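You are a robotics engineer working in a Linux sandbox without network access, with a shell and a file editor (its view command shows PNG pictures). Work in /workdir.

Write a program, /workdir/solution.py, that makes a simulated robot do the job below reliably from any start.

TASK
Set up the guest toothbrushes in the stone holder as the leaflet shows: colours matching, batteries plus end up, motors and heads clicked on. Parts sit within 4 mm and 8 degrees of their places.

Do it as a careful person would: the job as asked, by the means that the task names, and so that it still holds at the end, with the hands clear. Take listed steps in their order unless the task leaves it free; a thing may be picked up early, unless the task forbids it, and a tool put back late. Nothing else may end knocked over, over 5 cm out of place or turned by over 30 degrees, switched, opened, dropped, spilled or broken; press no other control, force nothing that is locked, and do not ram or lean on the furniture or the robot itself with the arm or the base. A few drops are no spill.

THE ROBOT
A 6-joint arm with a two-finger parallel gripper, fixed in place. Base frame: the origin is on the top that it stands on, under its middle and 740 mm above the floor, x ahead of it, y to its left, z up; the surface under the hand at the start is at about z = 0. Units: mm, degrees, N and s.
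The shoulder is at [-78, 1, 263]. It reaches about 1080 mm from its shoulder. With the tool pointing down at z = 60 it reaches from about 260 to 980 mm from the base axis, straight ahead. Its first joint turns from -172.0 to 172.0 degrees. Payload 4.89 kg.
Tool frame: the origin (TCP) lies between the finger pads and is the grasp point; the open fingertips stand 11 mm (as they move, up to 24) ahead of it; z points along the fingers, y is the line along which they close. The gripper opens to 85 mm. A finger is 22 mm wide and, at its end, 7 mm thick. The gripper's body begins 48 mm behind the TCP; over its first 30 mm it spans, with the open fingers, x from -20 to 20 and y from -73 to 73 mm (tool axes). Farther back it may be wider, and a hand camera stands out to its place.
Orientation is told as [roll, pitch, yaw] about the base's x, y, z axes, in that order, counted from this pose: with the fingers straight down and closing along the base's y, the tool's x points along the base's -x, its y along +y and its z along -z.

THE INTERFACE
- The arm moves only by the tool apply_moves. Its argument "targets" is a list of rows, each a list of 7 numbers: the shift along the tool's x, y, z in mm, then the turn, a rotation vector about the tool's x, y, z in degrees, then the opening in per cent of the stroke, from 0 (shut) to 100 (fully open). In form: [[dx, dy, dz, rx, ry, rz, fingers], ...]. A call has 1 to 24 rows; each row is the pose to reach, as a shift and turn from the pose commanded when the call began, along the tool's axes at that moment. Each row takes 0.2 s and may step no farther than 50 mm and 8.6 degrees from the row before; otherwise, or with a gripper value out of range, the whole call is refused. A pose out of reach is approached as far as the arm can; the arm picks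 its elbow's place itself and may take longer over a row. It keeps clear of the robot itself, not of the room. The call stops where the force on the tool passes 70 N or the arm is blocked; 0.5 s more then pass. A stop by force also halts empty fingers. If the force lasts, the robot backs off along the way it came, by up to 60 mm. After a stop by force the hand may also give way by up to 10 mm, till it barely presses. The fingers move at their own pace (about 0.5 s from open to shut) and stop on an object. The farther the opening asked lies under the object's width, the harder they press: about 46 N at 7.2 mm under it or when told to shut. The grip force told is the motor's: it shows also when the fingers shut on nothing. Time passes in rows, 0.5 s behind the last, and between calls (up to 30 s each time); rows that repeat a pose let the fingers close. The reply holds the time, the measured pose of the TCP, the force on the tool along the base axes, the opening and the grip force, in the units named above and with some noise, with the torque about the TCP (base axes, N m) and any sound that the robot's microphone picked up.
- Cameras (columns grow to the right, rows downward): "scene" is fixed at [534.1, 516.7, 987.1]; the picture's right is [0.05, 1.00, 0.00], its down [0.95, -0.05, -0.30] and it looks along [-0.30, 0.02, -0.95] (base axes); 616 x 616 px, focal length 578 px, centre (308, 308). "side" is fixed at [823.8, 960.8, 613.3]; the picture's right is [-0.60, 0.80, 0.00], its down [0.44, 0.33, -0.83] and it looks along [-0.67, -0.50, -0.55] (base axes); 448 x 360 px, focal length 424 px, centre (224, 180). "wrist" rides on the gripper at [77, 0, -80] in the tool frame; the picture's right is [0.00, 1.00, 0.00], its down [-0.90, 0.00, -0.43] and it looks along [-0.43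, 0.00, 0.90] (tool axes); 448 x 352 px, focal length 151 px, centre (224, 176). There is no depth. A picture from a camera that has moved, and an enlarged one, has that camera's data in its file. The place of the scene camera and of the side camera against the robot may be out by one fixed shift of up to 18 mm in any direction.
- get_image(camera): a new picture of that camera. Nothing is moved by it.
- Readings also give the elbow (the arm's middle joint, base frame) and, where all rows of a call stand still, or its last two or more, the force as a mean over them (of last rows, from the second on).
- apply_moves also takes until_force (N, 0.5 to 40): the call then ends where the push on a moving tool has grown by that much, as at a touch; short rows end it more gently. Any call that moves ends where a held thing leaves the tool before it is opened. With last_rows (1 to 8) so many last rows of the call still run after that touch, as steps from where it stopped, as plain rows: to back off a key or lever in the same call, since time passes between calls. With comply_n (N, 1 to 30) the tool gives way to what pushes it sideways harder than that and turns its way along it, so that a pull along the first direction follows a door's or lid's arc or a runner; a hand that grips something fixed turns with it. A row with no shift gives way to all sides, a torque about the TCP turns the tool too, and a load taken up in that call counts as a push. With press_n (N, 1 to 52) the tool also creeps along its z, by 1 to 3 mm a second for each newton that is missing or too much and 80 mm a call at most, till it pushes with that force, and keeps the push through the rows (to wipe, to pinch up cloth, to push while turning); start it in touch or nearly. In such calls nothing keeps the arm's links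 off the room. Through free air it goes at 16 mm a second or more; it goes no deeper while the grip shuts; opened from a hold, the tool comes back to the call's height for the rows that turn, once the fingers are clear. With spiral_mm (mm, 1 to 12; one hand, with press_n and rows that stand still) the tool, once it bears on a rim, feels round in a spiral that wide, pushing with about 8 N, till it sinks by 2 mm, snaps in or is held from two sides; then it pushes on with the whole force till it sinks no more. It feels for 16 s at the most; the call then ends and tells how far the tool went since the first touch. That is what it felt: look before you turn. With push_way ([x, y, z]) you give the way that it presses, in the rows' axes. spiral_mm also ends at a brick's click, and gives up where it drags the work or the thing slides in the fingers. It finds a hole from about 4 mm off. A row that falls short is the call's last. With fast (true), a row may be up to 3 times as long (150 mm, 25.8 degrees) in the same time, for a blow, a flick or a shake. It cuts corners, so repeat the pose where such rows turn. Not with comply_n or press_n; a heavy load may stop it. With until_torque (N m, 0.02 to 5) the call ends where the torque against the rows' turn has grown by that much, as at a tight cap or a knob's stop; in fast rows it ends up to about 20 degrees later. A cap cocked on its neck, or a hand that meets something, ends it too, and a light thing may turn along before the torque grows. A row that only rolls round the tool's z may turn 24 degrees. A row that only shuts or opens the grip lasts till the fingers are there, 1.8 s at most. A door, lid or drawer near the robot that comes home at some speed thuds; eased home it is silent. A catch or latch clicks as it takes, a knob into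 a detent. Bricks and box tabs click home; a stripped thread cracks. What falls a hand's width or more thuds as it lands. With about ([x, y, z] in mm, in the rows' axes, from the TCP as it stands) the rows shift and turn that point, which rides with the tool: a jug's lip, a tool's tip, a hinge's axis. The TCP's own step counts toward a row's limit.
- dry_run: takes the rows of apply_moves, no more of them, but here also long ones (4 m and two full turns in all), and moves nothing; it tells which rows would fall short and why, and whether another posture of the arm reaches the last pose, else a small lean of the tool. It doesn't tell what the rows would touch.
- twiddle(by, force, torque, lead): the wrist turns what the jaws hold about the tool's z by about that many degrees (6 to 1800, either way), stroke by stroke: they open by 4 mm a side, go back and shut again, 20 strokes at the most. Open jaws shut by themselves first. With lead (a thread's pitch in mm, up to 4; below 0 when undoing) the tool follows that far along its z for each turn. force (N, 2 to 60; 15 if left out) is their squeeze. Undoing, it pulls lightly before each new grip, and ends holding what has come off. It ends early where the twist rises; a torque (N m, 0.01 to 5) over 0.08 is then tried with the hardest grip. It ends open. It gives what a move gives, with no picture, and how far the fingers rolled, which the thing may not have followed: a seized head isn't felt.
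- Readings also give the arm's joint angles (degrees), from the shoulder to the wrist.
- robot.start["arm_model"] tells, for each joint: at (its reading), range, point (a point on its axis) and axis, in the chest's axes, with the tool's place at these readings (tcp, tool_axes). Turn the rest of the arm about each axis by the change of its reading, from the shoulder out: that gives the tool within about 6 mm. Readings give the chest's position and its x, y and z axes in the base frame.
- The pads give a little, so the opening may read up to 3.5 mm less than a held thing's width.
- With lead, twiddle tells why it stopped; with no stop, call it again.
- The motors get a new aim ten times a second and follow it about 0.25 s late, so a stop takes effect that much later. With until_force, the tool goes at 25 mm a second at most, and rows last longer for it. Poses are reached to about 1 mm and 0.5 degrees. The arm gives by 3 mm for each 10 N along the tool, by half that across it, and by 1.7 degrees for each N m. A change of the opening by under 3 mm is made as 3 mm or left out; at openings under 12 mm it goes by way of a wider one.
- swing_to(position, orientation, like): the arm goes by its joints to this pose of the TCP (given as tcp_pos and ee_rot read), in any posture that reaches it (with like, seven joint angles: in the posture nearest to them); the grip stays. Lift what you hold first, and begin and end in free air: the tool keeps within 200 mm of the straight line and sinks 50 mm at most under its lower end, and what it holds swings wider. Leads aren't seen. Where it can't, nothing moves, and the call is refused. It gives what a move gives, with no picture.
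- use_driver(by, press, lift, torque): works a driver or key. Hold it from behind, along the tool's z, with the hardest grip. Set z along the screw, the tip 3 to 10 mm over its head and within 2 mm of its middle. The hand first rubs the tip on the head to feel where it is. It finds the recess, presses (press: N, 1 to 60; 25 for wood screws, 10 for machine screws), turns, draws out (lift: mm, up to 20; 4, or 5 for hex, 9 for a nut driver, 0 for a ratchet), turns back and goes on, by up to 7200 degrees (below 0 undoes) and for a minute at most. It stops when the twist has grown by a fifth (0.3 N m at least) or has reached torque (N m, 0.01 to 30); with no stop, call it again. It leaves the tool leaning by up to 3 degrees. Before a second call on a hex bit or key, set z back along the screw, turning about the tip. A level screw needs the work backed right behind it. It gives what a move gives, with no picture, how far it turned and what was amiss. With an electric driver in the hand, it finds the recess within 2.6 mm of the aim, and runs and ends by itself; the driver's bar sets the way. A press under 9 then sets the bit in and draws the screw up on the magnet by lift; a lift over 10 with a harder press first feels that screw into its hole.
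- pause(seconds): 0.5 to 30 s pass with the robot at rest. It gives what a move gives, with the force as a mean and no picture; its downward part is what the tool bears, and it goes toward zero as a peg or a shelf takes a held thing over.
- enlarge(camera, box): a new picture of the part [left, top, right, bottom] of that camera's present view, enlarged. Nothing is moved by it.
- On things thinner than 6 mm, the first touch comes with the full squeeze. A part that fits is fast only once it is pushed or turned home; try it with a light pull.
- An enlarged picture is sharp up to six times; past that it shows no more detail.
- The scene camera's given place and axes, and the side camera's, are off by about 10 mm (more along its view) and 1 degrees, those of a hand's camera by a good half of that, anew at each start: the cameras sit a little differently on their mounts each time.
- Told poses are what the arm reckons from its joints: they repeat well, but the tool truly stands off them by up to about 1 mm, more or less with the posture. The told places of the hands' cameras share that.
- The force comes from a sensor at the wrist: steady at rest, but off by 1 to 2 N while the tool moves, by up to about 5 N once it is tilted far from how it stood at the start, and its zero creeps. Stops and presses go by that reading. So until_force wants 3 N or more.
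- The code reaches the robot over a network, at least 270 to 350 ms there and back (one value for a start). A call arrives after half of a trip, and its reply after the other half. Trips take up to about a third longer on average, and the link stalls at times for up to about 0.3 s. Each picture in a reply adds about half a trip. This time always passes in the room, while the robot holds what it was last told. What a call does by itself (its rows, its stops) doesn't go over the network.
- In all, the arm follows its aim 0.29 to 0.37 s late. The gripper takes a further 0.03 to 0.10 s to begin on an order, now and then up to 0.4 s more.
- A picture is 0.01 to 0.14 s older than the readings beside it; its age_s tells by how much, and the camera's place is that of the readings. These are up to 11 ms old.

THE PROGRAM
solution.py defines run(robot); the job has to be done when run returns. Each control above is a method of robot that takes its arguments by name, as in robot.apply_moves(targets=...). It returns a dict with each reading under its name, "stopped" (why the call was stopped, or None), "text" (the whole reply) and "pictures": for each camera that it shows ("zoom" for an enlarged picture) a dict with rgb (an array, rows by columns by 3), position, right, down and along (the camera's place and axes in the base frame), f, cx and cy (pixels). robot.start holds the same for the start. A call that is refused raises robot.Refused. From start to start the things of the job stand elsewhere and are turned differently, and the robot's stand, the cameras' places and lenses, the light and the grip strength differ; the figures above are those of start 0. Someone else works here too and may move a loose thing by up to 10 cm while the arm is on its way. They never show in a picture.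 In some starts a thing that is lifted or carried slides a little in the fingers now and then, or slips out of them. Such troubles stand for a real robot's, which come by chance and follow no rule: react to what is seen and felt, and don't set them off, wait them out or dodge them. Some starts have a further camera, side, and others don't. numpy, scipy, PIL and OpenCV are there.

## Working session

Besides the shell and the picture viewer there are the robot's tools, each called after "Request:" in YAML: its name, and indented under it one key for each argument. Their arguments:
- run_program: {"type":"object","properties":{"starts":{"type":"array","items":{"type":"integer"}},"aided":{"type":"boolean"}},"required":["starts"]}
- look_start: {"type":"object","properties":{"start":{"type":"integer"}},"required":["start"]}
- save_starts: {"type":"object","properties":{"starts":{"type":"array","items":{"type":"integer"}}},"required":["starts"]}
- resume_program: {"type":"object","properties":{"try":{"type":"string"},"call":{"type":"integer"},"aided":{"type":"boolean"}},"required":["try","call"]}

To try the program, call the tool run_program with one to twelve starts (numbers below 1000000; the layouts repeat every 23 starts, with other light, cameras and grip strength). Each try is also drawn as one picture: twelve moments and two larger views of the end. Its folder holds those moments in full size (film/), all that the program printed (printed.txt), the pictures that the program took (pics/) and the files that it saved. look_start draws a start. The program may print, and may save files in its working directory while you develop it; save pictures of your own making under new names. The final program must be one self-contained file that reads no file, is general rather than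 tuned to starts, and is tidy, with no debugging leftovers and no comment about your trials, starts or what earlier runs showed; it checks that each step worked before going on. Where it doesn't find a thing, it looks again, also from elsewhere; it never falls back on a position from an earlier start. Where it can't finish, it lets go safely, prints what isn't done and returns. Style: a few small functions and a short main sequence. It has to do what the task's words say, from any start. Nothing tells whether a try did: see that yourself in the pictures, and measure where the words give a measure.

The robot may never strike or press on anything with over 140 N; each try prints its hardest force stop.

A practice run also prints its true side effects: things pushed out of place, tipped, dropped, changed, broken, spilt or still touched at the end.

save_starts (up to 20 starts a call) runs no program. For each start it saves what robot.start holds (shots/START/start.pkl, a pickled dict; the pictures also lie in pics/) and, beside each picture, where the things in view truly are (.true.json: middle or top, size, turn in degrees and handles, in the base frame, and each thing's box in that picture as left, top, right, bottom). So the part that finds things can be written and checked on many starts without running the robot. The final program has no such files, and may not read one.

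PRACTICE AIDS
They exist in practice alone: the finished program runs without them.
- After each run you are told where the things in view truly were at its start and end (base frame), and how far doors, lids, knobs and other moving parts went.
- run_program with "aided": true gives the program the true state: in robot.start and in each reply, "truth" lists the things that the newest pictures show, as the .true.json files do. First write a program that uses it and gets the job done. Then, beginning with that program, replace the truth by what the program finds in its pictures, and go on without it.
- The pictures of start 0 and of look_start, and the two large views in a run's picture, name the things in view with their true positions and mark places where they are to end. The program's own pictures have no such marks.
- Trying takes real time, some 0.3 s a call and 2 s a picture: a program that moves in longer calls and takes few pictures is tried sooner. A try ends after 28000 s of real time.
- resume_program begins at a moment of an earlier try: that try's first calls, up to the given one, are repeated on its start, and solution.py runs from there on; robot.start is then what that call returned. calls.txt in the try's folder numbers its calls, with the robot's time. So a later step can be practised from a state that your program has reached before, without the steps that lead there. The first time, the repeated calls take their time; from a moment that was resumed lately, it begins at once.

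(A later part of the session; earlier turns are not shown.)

```bash
cd /workdir && wc -l src/*.py dev/debug.py && ls runs | tail -5
```

```text
Motion: steps <1mm ignored; long moves err ~0.5-1mm (commanded==measured afterwards), 2mm moves err 0.15, pure z moves lateral err 0.15. tip ahead of TCP = 11+sqrt(57.5^2-(w/2-5.7)^2)-44
Seats: handle foot z=8, battery foot z=38 (drops in, loose). until_force stop text: 'the force on the tool changed by as much as was asked' (then relaxes)
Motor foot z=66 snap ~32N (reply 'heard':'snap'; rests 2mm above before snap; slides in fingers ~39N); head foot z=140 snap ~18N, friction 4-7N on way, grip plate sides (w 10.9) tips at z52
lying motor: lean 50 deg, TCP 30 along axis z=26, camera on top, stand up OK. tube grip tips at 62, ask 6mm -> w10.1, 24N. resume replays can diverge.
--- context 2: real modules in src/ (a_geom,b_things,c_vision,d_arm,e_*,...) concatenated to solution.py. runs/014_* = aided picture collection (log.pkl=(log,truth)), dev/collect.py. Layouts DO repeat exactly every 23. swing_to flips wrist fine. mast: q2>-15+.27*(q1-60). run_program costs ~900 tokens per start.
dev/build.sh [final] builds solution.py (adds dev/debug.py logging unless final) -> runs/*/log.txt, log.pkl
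   97 src/a_geom.py
  181 src/b_things.py
  262 src/c_vision.py
  202 src/d_arm.py
  222 src/e_eye.py
  261 src/f_job.py
   56 dev/debug.py
 1281 total
014_start63
014_start64
014_start67
014_start68
015_start3
```

```bash
cd /workdir && cat src/a_geom.py src/b_things.py
```

```text
"""Sets up the guest toothbrushes in the stone holder as the leaflet shows.

Each thing is a model of coloured convex pieces. It is found by its colours and measured by its
edges, and the same model keeps the hand clear of it. Poses are 4 x 4 arrays; units are mm,
degrees and N.
"""
from dataclasses import dataclass, field
from itertools import product

import cv2
import numpy as np
from numpy.linalg import inv, norm
from scipy.spatial.transform import Rotation


class Trouble(Exception):
    """A step did not work out, and may be tried again."""


class Missing(Exception):
    """A thing is nowhere to be seen."""


# ------------------------------------------------------------------------------------ geometry

UP, FRONT = np.array([0., 0., 1.]), np.array([0., -1., 0.])


def pose(place=(0, 0, 0), turn=(0, 0, 0)):
    """Poses from places and rotation vectors."""
    place, turn = np.broadcast_arrays(place, turn)
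    T = np.tile(np.eye(4), place.shape[:-1] + (1, 1))
    turns = Rotation.from_rotvec(np.radians(turn).reshape(-1, 3))
    T[..., :3, :3] = turns.as_matrix().reshape(turn.shape + (3,))
    T[..., :3, 3] = place
    return T


def turn_of(T):
    return Rotation.from_matrix(T[..., :3, :3].copy()).as_rotvec(degrees=True)


def put(T, points):
    """Points given in the frames T, in the frame that T itself is given in."""
    if np.ndim(points) == 1:
        return T[..., :3, :3] @ points + T[..., :3, 3]
    return points @ np.swapaxes(T[..., :3, :3], -1, -2) + T[..., None, :3, 3]


def raised(T, by):
    return pose(np.multiply.outer(by, UP)) @ T


def unit(v):
    return v / np.maximum(norm(v, axis=-1, keepdims=True), 1e-9)


def dot(a, b):
    return np.sum(a * b, axis=-1)


def angle(a, b):
    return np.degrees(np.arccos(np.clip(dot(unit(a), unit(b)), -1, 1)))


def upright(T, z):
    """The pose stood level, with its foot at this height."""
    return pose((*T[:2, 3], z), UP * np.degrees(np.arctan2(T[1, 0], T[0, 0])))


def nearest(poses, T):
    """Of the poses, the one that is turned most like T."""
    return poses[norm(turn_of(inv(poses) @ T), axis=1).argmin()]


def circle(z, r, ry=None, x=0, count=48):
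    a = np.linspace(0, 2 * np.pi, count, endpoint=False)
    return np.c_[x + r * np.cos(a), (ry or r) * np.sin(a), np.full(count, z)]


def lathe(*circles):
    return np.vstack([circle(*c) for c in circles])


def box(x, y, z):
    return np.array(list(product(x, y, z)), float)


def spins(count):
    """Even turns about z."""
    return pose(turn=np.outer(np.arange(count) * 360 / count, UP))


DOWN = pose(turn=(0, 180, 0))
FACETS = np.vstack([UP, -UP] + [circle(np.sin(a), np.cos(a), count=16) for a in (0, -.8, .52, 1)])


# ---------------------------------------------------------------------------------- the things

@dataclass
class Grip:
    """A way to hold a part: the pads meet its axis at this height."""
    height: float
    width: float
    turns: tuple = tuple(range(0, 360, 15))  # about the part's axis; at 0 the jaws close along y
    least_lean: float = 0                    # of the tool against that axis
    squeeze: float = 10                      # how much narrower than width the jaws are told to go


@dataclass(eq=False)
class Thing:
    """Its frame has z up from the foot and the front toward -y. A piece is (colour, corners), or
    (colour, corners, facing) for a mark on the piece before it."""
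    name: str
    pieces: list
    symmetry: int = 1      # how many turns about z look alike; 0 if it is round
    base: object = None    # the thing that takes it
    seat: tuple = ()       # where its foot belongs, in the holder's frame
    entry: float = 0       # how far it slides into that seat
    grips: tuple = ()
    clicks: bool = False
    button: object = None
    usual: object = field(default_factory=pose)  # how it rests before it is handled
    pose: object = None    # None while it is not known
    last_place: object = None
    clicked: bool = False
    done: bool = False

    def __post_init__(self):
        self.corners = np.vstack([piece[1] for piece in self.pieces])
        low, high = self.corners.min(0), self.corners.max(0)
        self.middle, self.size = (low + high) / 2, high - low
        self.extents = [(piece[1] @ FACETS.T).max(0) for piece in self.pieces]

    @property
    def centre(self):
        return put(self.pose, self.middle)

    def lose(self):
        self.last_place, self.pose, self.done = self.centre, None, False

    def bounds(self, T, margin):
        return put(T, self.middle + box(*[(-1, 1)] * 3) * (self.size / 2 + margin))

    def gap(self, points, within=np.inf):
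        """The distance of points from it; rough where it exceeds within."""
        points = put(inv(self.pose), points)
        gap = norm(np.maximum(abs(points - self.middle) - self.size / 2, 0), axis=-1)
        near = gap < within
        spans = points[near] @ FACETS.T
        gap[near] = np.min([(spans - extent).max(1) for extent in self.extents], axis=0)
        return gap

    def lying(self):
        """The ways in which it can lie on its side."""
        rolls = spins(4)[:4 // self.symmetry if self.symmetry and self.button is None else 1]
        return pose((0, 0, self.extents[0][2]), (0, 90, 0)) @ rolls

    def attitudes(self, rests):
        """Those rests, turned about the vertical in all ways that look different."""
        upright = 24 // self.symmetry if self.symmetry else 1
        return np.vstack([spins(24)[:upright if abs(T[2, 2]) > .9 else 24] @ T for T in rests])


def holder_model():
    slab = box((-120, 120), (-40, 40), (0, 38))
    marks = (('teal', -90, 21.5, 38), ('hole', -90, 17, 38), ('orange', -32, 21.5, 38),
             ('hole', -32, 17, 38), ('hole', 22, 13.25, 36.6), ('hole', 81, 25.1, 36.6))
    return Thing('holder', [('stone', slab), ('white', slab[1::2], UP)]
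                 + [(colour, circle(z, r, x=x), UP) for colour, x, r, z in marks])


def brush_models(colour, x, holder):
    handle = Thing(colour + ' handle', [
        (colour, lathe((0, 12.8), (1.5, 14), (58.3, 14))),
        ('white', lathe((58.3, 11.25), (68, 11.2))), ('hole', circle(68, 7.5), UP),
    ], 0, holder, (x, 0, 8), 30, (Grip(47, 28),))
    battery = Thing('battery for the ' + handle.name, [
        ('navy', lathe((0, 6.6), (.7, 7), (36.3, 7))), ('steel', circle(0, 6.4), -UP),
        ('yellow', lathe((36.3, 7.1), (48, 7.1))), ('steel', lathe((48, 7), (48.8, 6.6)), UP),
    ], 0, handle, (x, 0, 38), 38, (Grip(45, 14),))
    button = put(pose((0, -13, 38), (90, 0, 0)), lathe((0, 4.5), (2, 4.5)))
    beside_button = (50, 60, 75, 90, 105, 120, 130, 230, 240, 255, 270, 285, 300, 310)
    motor = Thing(colour + ' motor', [
        (colour, lathe((0, 14.1), (24, 14.05), (50, 13.65))), ('white', button, FRONT),
        ('white', lathe((50, 13.7), (64.6, 11.9), (74.2, 7.7))),
        ('steel', lathe((74.2, 3), (88.5, 3), (90, 2))),
    ], 1, handle, (x, 0, 66), 10, (Grip(45, 28, beside_button), Grip(20, 28, least_lean=40)),
        clicks=True, button=button.mean(0) + FRONT, usual=pose((0, 0, 14), (0, 90, 0)))
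    head = Thing(colour + ' head', [
        (colour, lathe((0, 7.2), (18, 7.2), (42, 3.3))), (colour, lathe((42, 3.3), (54, 3))),
        (colour, box((-5, 5), (-2.7, 2.4), (54, 74.3))),
        ('white', box((-4.1, 4.1), (-12, -2.7), (55, 73)), FRONT),
    ], 1, motor, (x, 0, 140), 16, (Grip(63, 11, (90, 270)), Grip(17, 14.4, least_lean=50)),
        clicks=True, usual=pose((0, 0, 20)))
    return handle, battery, motor, head


def part_models(holder):
    """The parts in the order of the leaflet."""
    tube = Thing('toothpaste', [
        ('green', lathe((0, 12.5), (18, 12.6))),
        ('white', lathe((18.5, 11.2), (28, 12, 10.6))),
        ('green', lathe((28, 12.4, 10.6), (44, 12.9, 8.4))),
        ('white', lathe((44, 12.9, 8.4), (97, 17.1, 1))),
    ], 2, holder, (22, 0, 22), 16, (Grip(73, 11.5, (0, 180), 0, 6), Grip(30, 25, (90, 270), 40, 4)))
    cup = Thing('cup', [
        ('white', lathe((0, 23.4), (75, 27.15))),
        ('rim', circle(75, 27.15), UP), ('hole', circle(75, 24), UP),
    ], 0, holder, (81, 0, 22), 16, (Grip(62, 54, squeeze=4),))
    brushes = brush_models('teal', -90, holder), brush_models('orange', -32, holder)
    return [part for step in zip(*brushes) for part in step] + [tube, cup]


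class Table:
    """What is known of the things on the table."""

    def __init__(self):
        sheet = put(pose(turn=(-30, 0, 0)), box((-210, 210), (0, 1), (0, 305)))
        self.holder = holder_model()
        self.block = Thing('peg block', [('wood', box((-90, 90), (-25, 25), (0, 32)))], 2)
        self.leaflet = Thing('leaflet', [('paper', sheet)])
        self.wall = Thing('space behind the leaflet', [('', box((-600, 600), (230, 600), (0, 1500)))])
        self.stand = Thing("robot's foot", [('', box((-140, 160), (-130, 130), (0, 100))),
                                            ('', lathe((0, 80, 80, 60), (340, 80, 80, 60)))], pose=pose())
        self.parts = part_models(self.holder)
        self.loose = [self.holder, self.block, *self.parts]
        self.ground = []  # places that are known to be on the table

    def known(self, *but):
        self.wall.pose = self.leaflet.pose
        return [thing for thing in (self.stand, self.wall, self.leaflet, *self.loose)
                if thing.pose is not None and thing not in but]

    def enter(self, thing, T):
        """Notes where a thing was found."""
        thing.pose = T
        self.ground.append(thing.centre[:2])
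        for part in self.parts:
            if thing is self.holder and part.done:
                part.pose = T @ pose(part.seat)

    def seats(self, part):
        """The poses in which a part is in its place."""
        T = self.holder.pose @ pose(part.seat)
        if part.base is not self.holder:
            T[:2, 3] = put(part.base.pose, part.base.size * UP)[:2]
        return T @ spins(part.symmetry or 24)

    def rests(self, thing, unusual):
        """How a thing may be resting, but for its place and its turn about the vertical."""
        if not (unusual and thing.grips):
            return [thing.usual]
        ways = np.array([pose(), pose(thing.size * UP, (180, 0, 0)), *thing.lying()])
        return [thing.usual, *ways, *raised(ways, self.holder.size[2])]

    def allows(self, thing, T):
        """Whether a thing could rest in this pose: borne by something, and inside nothing."""
        others, centre = self.known(thing), put(T, thing.middle)
        below = np.r_[centre[:2], put(T, thing.corners)[:, 2].min() - 8]
        if not thing.grips:
            others = [other for other in others if not other.grips]
        gaps = np.min([other.gap(np.array([centre, below])) for other in others], axis=0)
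        return gaps[0] > min(thing.size.min() / 2 - 3, 10) and (below[2] < 0 or gaps[1] < 5)

    def free_spot(self, part):
        """A roomy place within easy reach, for setting a part down."""
        hull = cv2.convexHull(np.float32(self.ground))
        spots = box(range(-800, 900, 20), range(-800, 800, 20), (10,))
        inside = np.array([cv2.pointPolygonTest(hull, spot[:2], True) for spot in spots])
        spots, inside = spots[inside > 0], inside[inside > 0]
        room = np.min([thing.gap(spots) for thing in self.known(part)], axis=0)
        stretch = np.maximum(abs(norm((spots - SHOULDER)[:, :2], axis=1) - 560) - 120, 0)
        merit = (np.minimum(room, 90) + np.minimum(inside, 40) / 4 - stretch / 3
                 - norm(spots - part.centre, axis=1) / 25)
        return spots[merit.argmax()] * (1, 1, 0)
```

```bash
cd /workdir && cat src/f_job.py; cat dev/debug.py; cat dev/build.sh
```

```text
# ------------------------------------------------------------------------------------ planning

LEANS = (0, 10, 20, 30, 40, 50, 60, 75, 90, 110, 130, 160)
SPARE = 11  # how much wider than a part the jaws open round it


def holds(part, grip):
    """Tool poses for a grip, in the part's frame; on a lying part the tips stay off the ground."""
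    leans = [lean for lean in {*LEANS, *np.negative(LEANS)} if abs(lean) >= grip.least_lean]
    turns, leans = np.array(list(product(grip.turns, leans))).T
    T = (part.pose @ pose(grip.height * UP, np.outer(turns, UP)) @ DOWN
         @ pose(turn=np.outer(leans, (0, 1, 0))) @ pose((0, 0, 11 - tips(grip.width))))
    T = T[T[:, 2, 2] < -.3]
    corners = box((-11, 11), np.multiply((-1, 1), grip.width / 2 + 7), (tips(grip.width),))
    ground = put(part.pose, part.corners)[:, 2].min()
    lifts = np.maximum(ground + 2 - put(T, corners)[..., 2].min(1), 0)
    T = T @ pose(np.outer(lifts / T[:, 2, 2], UP))
    return inv(part.pose) @ T[(lifts == 0) | (abs(T[:, 2, 1]) < .15)]


def hardship(T, width, things):
    """What it costs to work in these tool poses: leaning, tight room, or joints near their ends."""
    balls, cost = hand_balls(width), np.full(T.shape[:-2], np.inf)
    usable = (T[..., 2, 2] < -.2) & (slack(T) > 0)
    T = T[usable]
    low, room = lowest(T, balls), clearance(T, balls, things)
    ease = np.minimum(slack(T), slack(raised(T, np.maximum(OVERHEAD + 45 - low, 45))))
    cost[usable] = np.where((low > 0) & (room > 0) & (ease > 0),
                            (angle(T[:, :3, 2], -UP) / 20) ** 2 + 40 / (room + 1) + 10 / (ease + 2), np.inf)
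    return cost


def destinations(table, part):
    """Poses to take a part to, and their drawbacks: its seat, else a free spot for a new grip."""
    spot = pose(table.free_spot(part)) @ spins(24)
    groups = [(spot, 14)]
    if part.base.done or part.base is table.holder:
        groups.append((table.seats(part), 0))
    if part.pose[2, 2] < .9:
        groups += [(spot @ T, 30) for T in part.lying()[:1] @ spins(24)
                   if abs(part.pose[2, 2]) > .9 or T[2, :2] @ unit(part.pose[2, :2]) > .99][:1]
    return (np.vstack([poses for poses, _ in groups]),
            np.concatenate([np.full(len(poses), cost) for poses, cost in groups]))


def placing_costs(table, part, width, goals, drawbacks, in_part):
    """The cost of each way to hold the part (rows) with each destination (columns)."""
    T = goals @ in_part[:, None]
    swing = abs(joints(T) - joints(part.pose @ in_part)[:, None]).max(-1)
    askew = (drawbacks == 0) * part.clicks * (angle(T[..., :3, 2], -UP) / 9) ** 2
    others = table.known(part, *([] if part.base is table.holder else [part.base]))
    return hardship(T, width + SPARE, others) + drawbacks + askew + swing / 150


def plan(table, part, random):
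    """The best grip, the tool's pose on the part, and where to take it."""
    goals, drawbacks = destinations(table, part)
    options = []
    for grip in part.grips:
        in_part = holds(part, grip)
        picking = hardship(part.pose @ in_part, grip.width + SPARE, table.known(part))
        picking += (in_part[:, :3, 0] @ FRONT < 0) * (part.symmetry == 1)  # its front is out of sight
        in_part, picking = in_part[picking < np.inf], picking[picking < np.inf]
        if len(in_part):
            cost = picking[:, None] + placing_costs(table, part, grip.width, goals, drawbacks, in_part)
            cost += random.uniform(0, .3, (len(cost), 1))
            hold, goal = np.unravel_index(cost.argmin(), cost.shape)
            options.append((cost.min(), grip, in_part[hold], goals[goal]))
    cost, *best = min(options, key=lambda option: option[0], default=[np.inf])
    if cost == np.inf:
        raise Trouble('there is no room to grip it')
    return best


# ------------------------------------------------------------------------------------ handling

def take(arm, eye, part, grip, in_part):
    """Closes the fingers on a part, after a last look from just above it."""
    arm.jaws(grip.width + SPARE)
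    top = put(part.pose, part.corners)[:, 2].max()
    hover = top + 15 - lowest(part.pose @ in_part, arm.balls())
    arm.travel(raised(part.pose @ in_part, max(hover, OVERHEAD - top + hover - 15)))
    if not eye.track(part):
        raise Trouble('it is no longer where it was')
    arm.move(raised(part.pose @ in_part, hover))
    if not eye.track(part):
        raise Trouble('it is no longer where it was')
    arm.settle(raised(part.pose @ in_part, hover - 6))
    if arm.move(part.pose @ in_part, step=5, until_force=8):
        raise Trouble('the fingers met something')
    arm.jaws(grip.width - grip.squeeze)
    if not max(arm.opening + 1, grip.width - 4.5) < arm.width < grip.width + 3:
        arm.jaws(grip.width + SPARE)
        raise Trouble('the fingers did not close on it')
    arm.held, arm.in_hand = part, inv(arm.pose) @ part.pose
    arm.in_hand[1, 3] -= put(arm.in_hand, grip.height * UP)[1]


def let_go(arm):
    arm.held = None
    arm.jaws(arm.width + SPARE)


def press(arm, part, most):
    """Presses down till the part clicks or the force is reached, then eases off."""
    start, height = arm.push, arm.pose[2, 3]
    while not arm.clicked and arm.push < most and arm.pose[2, 3] > height - part.entry - 4:
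        if arm.lift(-2.5):
            break
    part.clicked |= arm.clicked
    arm.lift(max(.3 * (arm.push - start), 1.5))


def insert(arm, eye, table, part):
    """Brings the held part into its seat and lets go of it there."""
    for attempt in range(5):
        if not eye.track(part.base):
            eye.locate(table.holder)
            raise Trouble(f'the {part.base.name} is no longer where it was')
        shift = eye.measure_held()
        seat = nearest(table.seats(part), part.pose)
        hover, goal = (raised(seat, z) @ inv(arm.in_hand) for z in (part.entry + 25, 0))
        if shift > 3:
            arm.move(hover)
            continue
        arm.settle(raised(goal, part.entry + 15))
        arm.clicked = False
        arm.move(raised(goal, -4), step=4, until_force=10 if part.clicks else 6)
        if attempt and part.pose[2, 3] - seat[2, 3] > part.entry - 3:
            arm.hold_still(3, press_n=10, spiral_mm=3, push_way=(-arm.pose[2, :3]).tolist())
        if part.pose[2, 3] - seat[2, 3] < part.entry - 3:
            if part.clicks:
                press(arm, part, 40)
            return let_go(arm)
        arm.move(hover)
    raise Trouble('it does not go into its seat')


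def set_down(arm, eye, part, goal):
    """Stands or lays the held part on the table."""
    for _ in range(3):
        shift = eye.measure_held()
        arm.move(raised(goal, 12) @ inv(arm.in_hand))
        if shift < 3:
            break
    arm.lift(-25, step=4, until_force=4)
    let_go(arm)


def deliver(arm, eye, table, goal=None):
    """Takes the held part to the goal, or to the best place for the way that it is held."""
    part = arm.held
    if goal is None:
        goals, drawbacks = destinations(table, part)
        goals, drawbacks = goals[drawbacks > 0], drawbacks[drawbacks > 0]
        goal = goals[placing_costs(table, part, arm.width, goals, drawbacks, inv(arm.in_hand)[None]).argmin()]
    seated = abs(goal[2, 3] - part.seat[2]) < 1 and goal[2, 2] > .9
    above = raised(goal, part.entry + 25 if seated else OVERHEAD)
    arm.travel(above @ inv(arm.in_hand))
    if eye.review(goal[:3, 3], part, table.holder):
        raise Trouble('things have been moved')
    if seated:
        insert(arm, eye, table, part)
    else:
        arm.lift(30 - OVERHEAD)
        set_down(arm, eye, part, goal)


def push_home(arm, table, part):
    """Presses on a part's top with the shut fingertips."""
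    tops = pose(put(part.pose, part.size * UP)) @ spins(24) @ DOWN @ pose((0, 0, -tips(0)))
    cost = hardship(tops, 0, table.known(part)) + abs(joints(tops) - joints(arm.pose)).max(1) / 150
    if cost.min() == np.inf:
        raise Trouble('there is no room to press it')
    arm.jaws(0)
    arm.travel(raised(tops[cost.argmin()], 12))
    arm.clicked = False
    if not arm.lift(-16 - part.entry, step=4, until_force=6):
        raise Trouble('its top was not felt')
    press(arm, part, 58 if part.clicks else 30)
    arm.lift(15)


def twist(arm, table, part):
    """Turns the held part in its seat."""
    goal = nearest(table.seats(part), part.pose)
    goal[:3, 3] = part.pose[:3, 3]
    arm.move(goal @ inv(arm.in_hand))
    let_go(arm)


def advance(arm, eye, table, part):
    """Looks at a part, and does the next thing that it needs."""
    eye.locate(part)
    off = inv(nearest(table.seats(part), part.pose)) @ part.pose
    entered = norm(off[:2, 3]) < 3 and off[2, 3] < part.entry and angle(off[:3, 2], UP) < 6
    straight = not part.symmetry or abs(turn_of(off)[2]) < 5
    home = part.clicked if part.clicks else off[2, 3] < 2.5
    if entered and straight and home:
        part.done = True
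    elif entered and straight:
        push_home(arm, table, part)
    elif not eye.review(part.centre, part):
        grip, in_part, goal = plan(table, part, eye.random)
        take(arm, eye, part, grip, in_part)
        if entered:
            twist(arm, table, part)
        else:
            deliver(arm, eye, table, goal)


def recover(arm, eye, table):
    """Gets the hand empty and clear after a step that failed."""
    for _ in range(3):
        try:
            arm.lift(max(OVERHEAD - lowest(arm.pose, arm.balls()), 10))
            if arm.held:
                deliver(arm, eye, table)
            return
        except Trouble as trouble:
            print(f'While setting it down: {trouble}.')


def start_up(arm, eye):
    """Raises the hand; a wrist that is turned inward is swung over above the work."""
    arm.lift(max(330 - arm.pose[2, 3], 0))
    if arm.flipped:
        bearing = np.degrees(np.arctan2(*(eye.middle - SHOULDER)[1::-1]))
        over = arm.pose.copy()
        over[:3, 3] = put(pose(SHOULDER, bearing * UP), (470, 0, SURVEY_HEIGHT - SHOULDER[2]))
        arm.move(over)
        arm.swing(over)


def assemble(arm, eye, table):
    """Works on the first part that is not done, till none is left."""
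    for _ in range(70):
        part = next((part for part in table.parts if not part.done), None)
        if part is None:
            return
        try:
            advance(arm, eye, table, part)
        except Trouble as trouble:
            print(f'The {part.name}: {trouble}; trying again.')
            recover(arm, eye, table)


def run(robot):
    table = Table()
    arm = Arm(robot, table)
    eye = Eye(robot, arm, table)
    try:
        start_up(arm, eye)
        eye.get_bearings()
        eye.find([table.block, *table.parts])
        assemble(arm, eye, table)
    except (Missing, Trouble, robot.Refused) as reason:
        print(f'Gave up: {reason!r}')
    recover(arm, eye, table)
    undone = [part.name for part in table.parts if not part.done]
    print('Not done: ' + ', '.join(undone) if undone else 'The set is complete.')


# ---- development logging
import pickle, time, traceback
LOG=[]; PICS=[]; G={}; _print=print; T0=time.time(); np.set_printoptions(precision=1,suppress=True,linewidth=200)
def log(*a): LOG.append('%d|%d '%(G.get('n',0),len(PICS)-1)+' '.join(str(x) for x in a))
def print(*a): log('PRINT',*a); _print(str(a[0])[:110])
def ps(T): return 'None' if T is None else '(%.1f %.1f %.1f | tilt %.1f yaw %.1f)'%(*T[:3,3],angle(T[:3,2],UP),np.degrees(np.arctan2(T[1,0],T[0,0]) if abs(T[2,2])>.7 else np.arctan2(T[1,2],T[0,2])))
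class Spy:
    def __init__(s,r): s.r=r; s.start=r.start; s.Refused=r.Refused
    def __getattr__(s,k):
        def call(**kw):
            o=getattr(s.r,k)(**kw); G['n']=G.get('n',0)+1; G['last']=o
            if o.get('stopped') or o.get('heard') or 'press_n' in kw: log(' stop',str(o.get('stopped'))[:90],o.get('heard'),o.get('tcp_pos'),o.get('contact_force'),o.get('gripper_width'))
            for p in (o.get('pictures') or {}).values():
                e=G['eye']; PICS.append(dict(p,rgb=cv2.imencode('.png',p['rgb'])[1],tag=G.get('tag',''),tool=e.arm.pose,width=e.arm.width,mount=e.mount,stone=e.stone,truth=o.get('truth'),held=e.arm.held and e.arm.held.name,poses={t.name:t.pose for t in e.table.known()},fits=[]))
            return o
        return call
def wrap(owner,name,after):
    f=getattr(owner,name) if owner else globals()[name]
    def g(*a,**k):
        old=G.get('tag'); G['tag']=name if name!='fit' else old
        try: r=f(*a,**k)
        finally: G['tag']=old
        after(r,*a,**k); return r
    setattr(owner,name,g) if owner else globals().__setitem__(name,g)
def tru(t):
    if t.pose is None or not PICS[-1]['truth']: return ''
    c=[x for x in PICS[-1]['truth'] if x['name'].split()[-1]==('battery' if t.name[0]=='b' else t.name.split()[-1])]
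    if not c: return ''
    x=min(c,key=lambda x:norm(x['centre']-t.centre)); return 'err %s yaw %s tilt %s'%(t.centre-x['centre'],x['yaw'],x['tilt'])
def a_fit(r,views,t,*a,**k):
    G['q']=r[1]; G.setdefault('qs',[]).append(int(r[1]*100))
    if t.name!='leaflet': PICS[-1]['fits'].append((t.name,)+r)
wrap(None,'fit',a_fit)
wrap(Eye,'__init__',lambda r,e,*a: G.update(eye=e))
def a_rec(r,e,v,t,u):
    if G.get('qs') and G.get('rec')!=len(PICS): log('recognise',t.name,ps(t.pose),max([f[2] for f in PICS[-1]['fits']]+[0]).__round__(2),tru(t)) if PICS[-1]['tag']=='recognise' else 0
    G['rec']=len(PICS)
wrap(Eye,'recognise',a_rec)
wrap(Eye,'get_bearings',lambda r,e: log('bearings',ps(e.table.holder.pose),ps(e.table.leaflet.pose),e.mount[:3,3],turn_of(e.mount),e.stone,'q%.2f'%G['q']))
wrap(Eye,'inspect',lambda r,e,t: log('inspect',t.name,r,ps(t.pose),'q%.2f'%G['q'],tru(t)))
wrap(Eye,'track',lambda r,e,t: log(' track',t.name,ps(t.pose),'q%.2f'%G['q'],tru(t)))
wrap(Eye,'review',lambda r,*a: r and log('review: moved'))
wrap(Eye,'measure_held',lambda r,e: log(' held shift %.1f'%r,e.arm.in_hand[:3,3],e.arm.in_hand[:3,2]*57.3,G['qs'][-9:],tru(e.arm.held)))
wrap(None,'plan',lambda r,tb,p,*a: log('PLAN',p.name,'h',r[0].height,'lean %.0f'%angle(r[1][:3,2],-UP),'room %.1f %.1f'%(clearance(p.pose@r[1],hand_balls(r[0].width+SPARE),tb.known(p)),clearance(r[2]@r[1],hand_balls(r[0].width+SPARE),tb.known(p,p.base))),'goal',ps(r[2])))
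wrap(None,'take',lambda r,a,*x: log(' took',a.width,G['last']['grip_force'],a.in_hand[:3,3],a.in_hand[:3,2]*57.3))
wrap(None,'press',lambda r,a,p,*x: log(' pressed',p.clicked,a.push,ps(p.pose)))
_lg=let_go
def let_go(a): log(' let go',ps(a.held.pose),G['last']['contact_force']); _lg(a)
_run=run
def run(robot):
    try: _run(Spy(robot))
    except Exception: log(traceback.format_exc()); _print(traceback.format_exc()[-500:])
    log('cpu %.0f wall %.0f'%(time.process_time(),time.time()-T0))
    open('log.txt','w').write('\n'.join(LOG)+'\n'); pickle.dump((PICS,None),open('log.pkl','wb'))
#!/bin/bash
# dev/build.sh [final]
cd /workdir; cat src/*.py > solution.py; [ "$1" = final ] || cat dev/debug.py >> solution.py; python3 -c "import solution" && wc -l solution.py
```

```bash
cd /workdir && cat src/c_vision.py
```

```text
# -------------------------------------------------------------------------------------- vision

# For each hue: warmth, greenness and log brightness against the holder's stone, in hundredths,
# then their spreads. Further rows are for the same hue in sheen or shadow.
PALETTE = {
    'table': [(12.5, -2.4, -65, 1.7, .8, 20), (7.5, -2.3, -38, 2, .7, 16)],
    'wood': [(14.2, .8, -28, 1.8, 1, 22)],
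    'white': [(0, -.2, 0, 1.5, .9, 25), (2, 0, -35, 2.8, 1.5, 35)],
    'teal': [(-20, 20, -50, 4, 4, 30), (-9, 10, -20, 4, 4, 35)],
    'orange': [(36, -5.5, -45, 4.5, 2.5, 30), (23, -4, -5, 3.5, 1.5, 18)],
    'yellow': [(31, 18, -55, 4.5, 4.5, 25)],
    'green': [(1, 22, -85, 3, 6, 30)],
    'navy': [(2.5, -4, -127, 3.9, 1.5, 20)],
}
SHADES = dict.fromkeys(('stone', 'steel', 'paper', 'rim', 'hole'), 'white')


def hue_of(colour):
    return list(PALETTE).index(SHADES.get(colour, colour))


def features(rgb, stone):
    r, g, b = np.moveaxis(rgb / np.float32(stone) + .03, -1, 0)
    total = r + g + b
    return np.dstack([(r - b) / total, (2 * g - r - b) / total, np.log(total / 3)])


def classify(rgb, stone):
    """For each hue of the palette, how likely each pixel has it."""
    seen = features(rgb, stone)
    odds = [sum((1 + np.sum(((seen - row[:3]) / row[3:]) ** 2, -1) / 8) ** -5 / row[3:].prod()
                for row in np.float32(rows) / 100) for rows in PALETTE.values()]
    return odds / np.sum(odds, axis=0)


def sample(image, pixels):
    return cv2.remap(image, np.float32(pixels), None, cv2.INTER_LINEAR, None, cv2.BORDER_REPLICATE)


def covered(points, cameras, things):
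    """Which points the things hide from the cameras."""
    marks = points[..., None, :] + unit(cameras - points)[..., None, :] * np.geomspace(
        [2], [250], 50)
    return np.any([(thing.gap(marks, 1) < -.3).any(-1) for thing in things], axis=0)


class View:
    """A picture, its camera, and the things and the balls of the hand that may be in the way."""

    def __init__(self, picture, mount, stone, things, balls):
        self.rgb, self.f, self.things, self.balls = picture['rgb'], picture['f'], things, balls
        self.size = np.array(self.rgb.shape[1::-1])
        self.centre = np.array([picture['cx'], picture['cy']]) - .5
        axes = np.array([picture['right'], picture['down'], picture['along']]).T
        self.told = pose(picture['position'], turn_of(axes))
        self.pose = self.told @ mount
        smooth = cv2.GaussianBlur(np.float32(self.rgb), (0, 0), .9)
        self.lab = cv2.cvtColor(smooth / 255, cv2.COLOR_RGB2Lab)
        self.hues = classify(smooth, stone)

    @property
    def place(self):
        return self.pose[:3, 3]

    def pixels(self, points):
        local = (points - self.place) @ self.pose[:3, :3]
        return local[..., :2] / np.maximum(local[..., 2:], 10) * self.f + self.centre

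    def rays(self, pixels):
        return np.insert((pixels - self.centre) / self.f, 2, 1, axis=-1) @ self.pose[:3, :3].T

    def on_level(self, pixels, z):
        rays = self.rays(pixels)
        return self.place + rays * (z - self.place[2]) / np.minimum(rays[..., 2:], -.01)

    def scale(self, point):
        """Pixels per mm at a point."""
        return self.f / max((point - self.place) @ self.pose[:3, 2], 10)

    def holds(self, pixels):
        return np.all((pixels > 4) & (pixels < self.size - 5), axis=-1)

    def shows(self, points, thing):
        """Which points of a thing are in sight."""
        others = [other for other in self.things if other is not thing and other.pose is not None]
        sights, balls = points - self.place, self.balls[:, :3] - self.place
        along = np.clip(unit(sights) @ balls.T, 0, norm(sights, axis=1, keepdims=True))
        misses = norm(unit(sights)[:, None] * along[..., None] - balls, axis=2) > self.balls[:, 3]
        return self.holds(self.pixels(points)) & misses.all(1) & ~covered(points, self.place, others)


def silhouettes(view, thing, T):
    """Colour and outer corners (in the base frame) of each piece, from the back to the front."""
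    camera, layers = put(inv(T), view.place), []
    for index, (colour, corners, *facing) in enumerate(thing.pieces):
        sight = camera - corners.mean(0)
        if not facing:
            depth = norm(sight)
        ahead = index * np.sign(sight @ facing[0]) if facing else 0
        corners = put(T, corners)
        hull = cv2.convexHull(np.float32(view.pixels(corners)), returnPoints=False)[:, 0]
        layers.append(((-depth, ahead), colour, corners[hull]))
    return [layer[1:] for layer in sorted(layers, key=lambda layer: layer[0])]


def paint(shapes, size):
    """A picture that holds the number of the topmost shape, counted from 1."""
    image = np.zeros(size[::-1], np.uint8)
    for number, shape in enumerate(shapes, 1):
        cv2.fillConvexPoly(image, np.int32(np.round(shape * 16)), number, shift=4)
    return image


def outline(view, thing, T):
    """Points on the visible edges, their outward normals in the picture, and the hues inside."""
    colours, hulls = zip(*silhouettes(view, thing, T))
    top = paint([view.pixels(hull) for hull in hulls], view.size)
    names, edges = np.array(('',) + colours), []
    for number, hull in enumerate(hulls, 1):
        loop = np.vstack([hull, hull[:1]])
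        sides = np.diff(view.pixels(loop), axis=0)
        run = np.r_[0, np.cumsum(norm(sides, axis=1))]
        stops = np.arange(2, run[-1], max(4, run[-1] / 200))
        points = np.stack([np.interp(stops, run, column) for column in loop.T], -1)
        normals = unit(sides[np.searchsorted(run, stops) - 1, ::-1] * (1, -1))
        inner, outer = (top[tuple(np.int32(np.clip(
            view.pixels(points) + side * normals + .5, 0, view.size - 1)).T[::-1])]
            for side in (-1.5, 2))
        keep = (inner == number) & (outer < number) & (names[outer] != names[number])
        edges.append((points[keep], normals[keep], np.full(keep.sum(), hue_of(names[number]))))
    points, normals, hues = (np.concatenate(column) for column in zip(*edges))
    shown = view.shows(points, thing)
    return points[shown], normals[shown], hues[shown]


def edge_offsets(view, pixels, normals, hues, reach):
    """How far along each normal the likeliest edge lies, and how sure that is (0 to 1)."""
    steps = np.arange(-int(2 * reach) - 5, int(2 * reach) + 6) / 2
    lines, rows = pixels[:, None] + normals[:, None] * steps[:, None], np.arange(len(pixels))
    lab = sample(view.lab, lines)
    hue = np.array([sample(layer, lines) for layer in view.hues])[hues, rows]
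    slope = norm(lab[:, 6:-2] - lab[:, 2:-6], axis=2)
    before, here, after = slope[:, :-2], slope[:, 1:-1], slope[:, 2:]
    inside, outside = hue[:, 1:-9], hue[:, 9:-1]
    merit = here / (here + 6) * (.3 + inside * (1 - .4 * outside)) * (here >= before) * (here >= after)
    best = rows, np.argmax(merit * np.exp(-.5 * (steps[5:-5] / reach) ** 2), axis=1)
    between = .25 * (after - before)[best] / np.maximum((2 * here - before - after)[best], 1e-3)
    return steps[5:-5][best[1]] + np.clip(between, -.25, .25), np.minimum(merit[best] * 2, 1)


def misfit(view, thing, T, reach):
    """Edge points, the ways across them, the edges' distances in mm, and their sureness."""
    points, normals, hues = outline(view, thing, T)
    if len(points) == 0:
        return points, points, np.zeros(0), np.zeros(0)
    pixels, reach = view.pixels(points), np.clip(reach * view.scale(put(T, thing.middle)), 2, 40)
    offsets, sure = edge_offsets(view, pixels, normals, hues, reach)
    found = pixels + normals * offsets[:, None]
    across = unit(np.cross(view.rays(found), view.rays(found + normals[:, ::-1] * (1, -1))))
    return points, across, dot(view.place - points, across), sure


def levers(frame, points, across):
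    """How the points go across their edges as the frame shifts and turns."""
    turning = np.radians(np.cross(points - frame[:3, 3], across))
    return np.c_[across @ frame[:3, :3], turning @ frame[:3, :3]]


def fit(views, thing, guess, play, frame=None, reach=4, mount_play=(0,) * 6):
    """Brings the model onto the edges; returns its pose and the share of edges that agree.

    play is how far it may be off in shift and turn, about the frame given (level axes through its
    centre, if none is). With mount_play, the cameras are corrected too."""
    frame = pose(put(guess, thing.middle)) if frame is None else frame
    cameras, play, x, T = [view.pose for view in views], np.r_[play, mount_play], np.zeros(12), guess
    for reach in np.geomspace(reach, 1, 4):
        found = [misfit(view, thing, T, reach) for view in views]
        J = np.vstack([np.c_[levers(frame, *edges[:2]), -levers(view.pose, *edges[:2])]
                       for view, edges in zip(views, found)]) * play
        off, sure = (np.concatenate([edges[k] for edges in found]) for k in (2, 3))
        if len(off) < 12:
            return guess, 0
        goal = off + J @ x
        for spread in np.geomspace(reach / 2, reach / 6, 5):
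            weighted = J.T * sure / (1 + (off / spread) ** 2) * 600 / len(off)
            x = np.linalg.solve(weighted @ J + np.eye(12), weighted @ goal)
            off = goal - J @ x
        shift, turn, camera_shift, camera_turn = (x * play).reshape(4, 3)
        T = frame @ pose(shift, turn) @ inv(frame) @ guess
        for view, camera in zip(views, cameras):
            view.pose = camera @ pose(camera_shift, camera_turn)
    blur = .4 + .8 / views[0].scale(put(T, thing.middle))
    return T, np.mean(sure * np.exp(-(off / blur) ** 2))


def match(view, thing, T, slide):
    """Slides the painted model over the picture's hues; returns the best score and that pose."""
    centre = put(T, thing.middle)
    colours, hulls = zip(*silhouettes(view, thing, T))
    shrink = min(1, 40 / thing.size.max() / view.scale(centre))
    margin = int(min(slide * view.scale(centre) * shrink, 60)) + 1
    shapes = [np.clip(view.pixels(hull), -view.size, 2 * view.size) * shrink for hull in hulls]
    corner = np.vstack(shapes).min(0) - 4
    size = np.int32(np.vstack(shapes).max(0) - corner) + 5
    painted = np.array([-1, *map(hue_of, colours)])[paint([s - corner for s in shapes], size)]
    crop, scores, total = np.c_[np.eye(2) * shrink, margin - corner], 0, 0
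    for hue in np.unique(painted)[1:]:
        inside = np.float32(painted == hue)
        around = cv2.dilate(inside, np.ones((7, 7))) - inside
        seen = cv2.warpAffine(view.hues[hue], crop, size + 2 * margin)
        pattern, weight = inside / inside.sum() - around / around.sum(), inside.sum() ** .5
        scores, total = scores + weight * cv2.matchTemplate(seen, pattern, cv2.TM_CCORR), total + weight
    _, score, _, where = cv2.minMaxLoc(scores / total)
    pixel = view.pixels(centre) + (np.array(where) - margin) / shrink
    return score, pose(view.on_level(pixel, centre[2]) - centre) @ T


def search(view, thing, attitudes):
    """Scores and poses, the best first, for the thing in any of the attitudes."""
    pixels = np.argwhere(view.hues[hue_of(thing.pieces[0][0])] > .6)[::3, ::-1]
    places, cell = view.on_level(pixels, 25), max(50, thing.size.max() / 3)
    near = norm(places - SHOULDER, axis=1) < 1200
    _, groups, counts = np.unique(np.round(places[near] / cell) @ (1, 1000, 0),
                                  return_inverse=True, return_counts=True)
    found = []
    for group in np.flatnonzero(counts > 2):
        seed = pixels[near][groups == group].mean(0)
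        for attitude in attitudes:
            centre = put(attitude, thing.middle)
            T = pose(view.on_level(seed, centre[2]) - centre) @ attitude
            found.append(match(view, thing, T, cell * .7))
    found = [match(view, thing, T, cell / 4) for _, T in sorted(found, key=lambda f: -f[0])[:30]]
    return sorted(found, key=lambda f: -f[0])


def turn_to_button(views, part, T):
    """The pose turned about its axis to where the button is seen; None if it isn't."""
    options = T @ spins(72)
    spots = part.button + box((-2.5, 0, 2.5), (0,), (-2, 2, -9, 8))
    scores = np.zeros(len(options))
    for view in views:
        pixels, places = view.pixels(put(options, spots)), put(options, part.button)
        white, body = (sample(view.hues[hue_of(colour)], pixels).reshape(-1, 3, 4)
                       for colour in ('white', part.pieces[0][0]))
        facing = dot(options[:, :3, :3] @ FRONT, unit(view.place - places)) * view.shows(places, part)
        scores += white[..., :2].mean((1, 2)) * body[..., 2:].mean((1, 2)) * facing * (facing > .25)
    return options[scores.argmax()] if scores.max() > .2 else None


def leaflet_guesses(view, leaflet):
    """Poses in which a straight border of a white patch is the leaflet's lower edge."""
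    white, half = np.uint8(view.hues[hue_of('white')] > .5), leaflet.size[0] / 2
    for border in cv2.findContours(white, cv2.RETR_LIST, cv2.CHAIN_APPROX_NONE)[0]:
        pixels = cv2.approxPolyDP(border, 3, True)[:, 0]
        for ends in zip(pixels, np.roll(pixels, -1, axis=0)):
            a, b = view.on_level(np.array(ends), 0)
            if norm(ends[1] - ends[0]) > 25 and norm(b - a) < 3 * half and norm(a - view.place) < 1000:
                turn = UP * np.degrees(np.arctan2(*(b - a)[1::-1]))
                yield pose(a, turn) @ pose((half, 0, 0))
                yield pose(b, turn) @ pose((-half, 0, 0))
```

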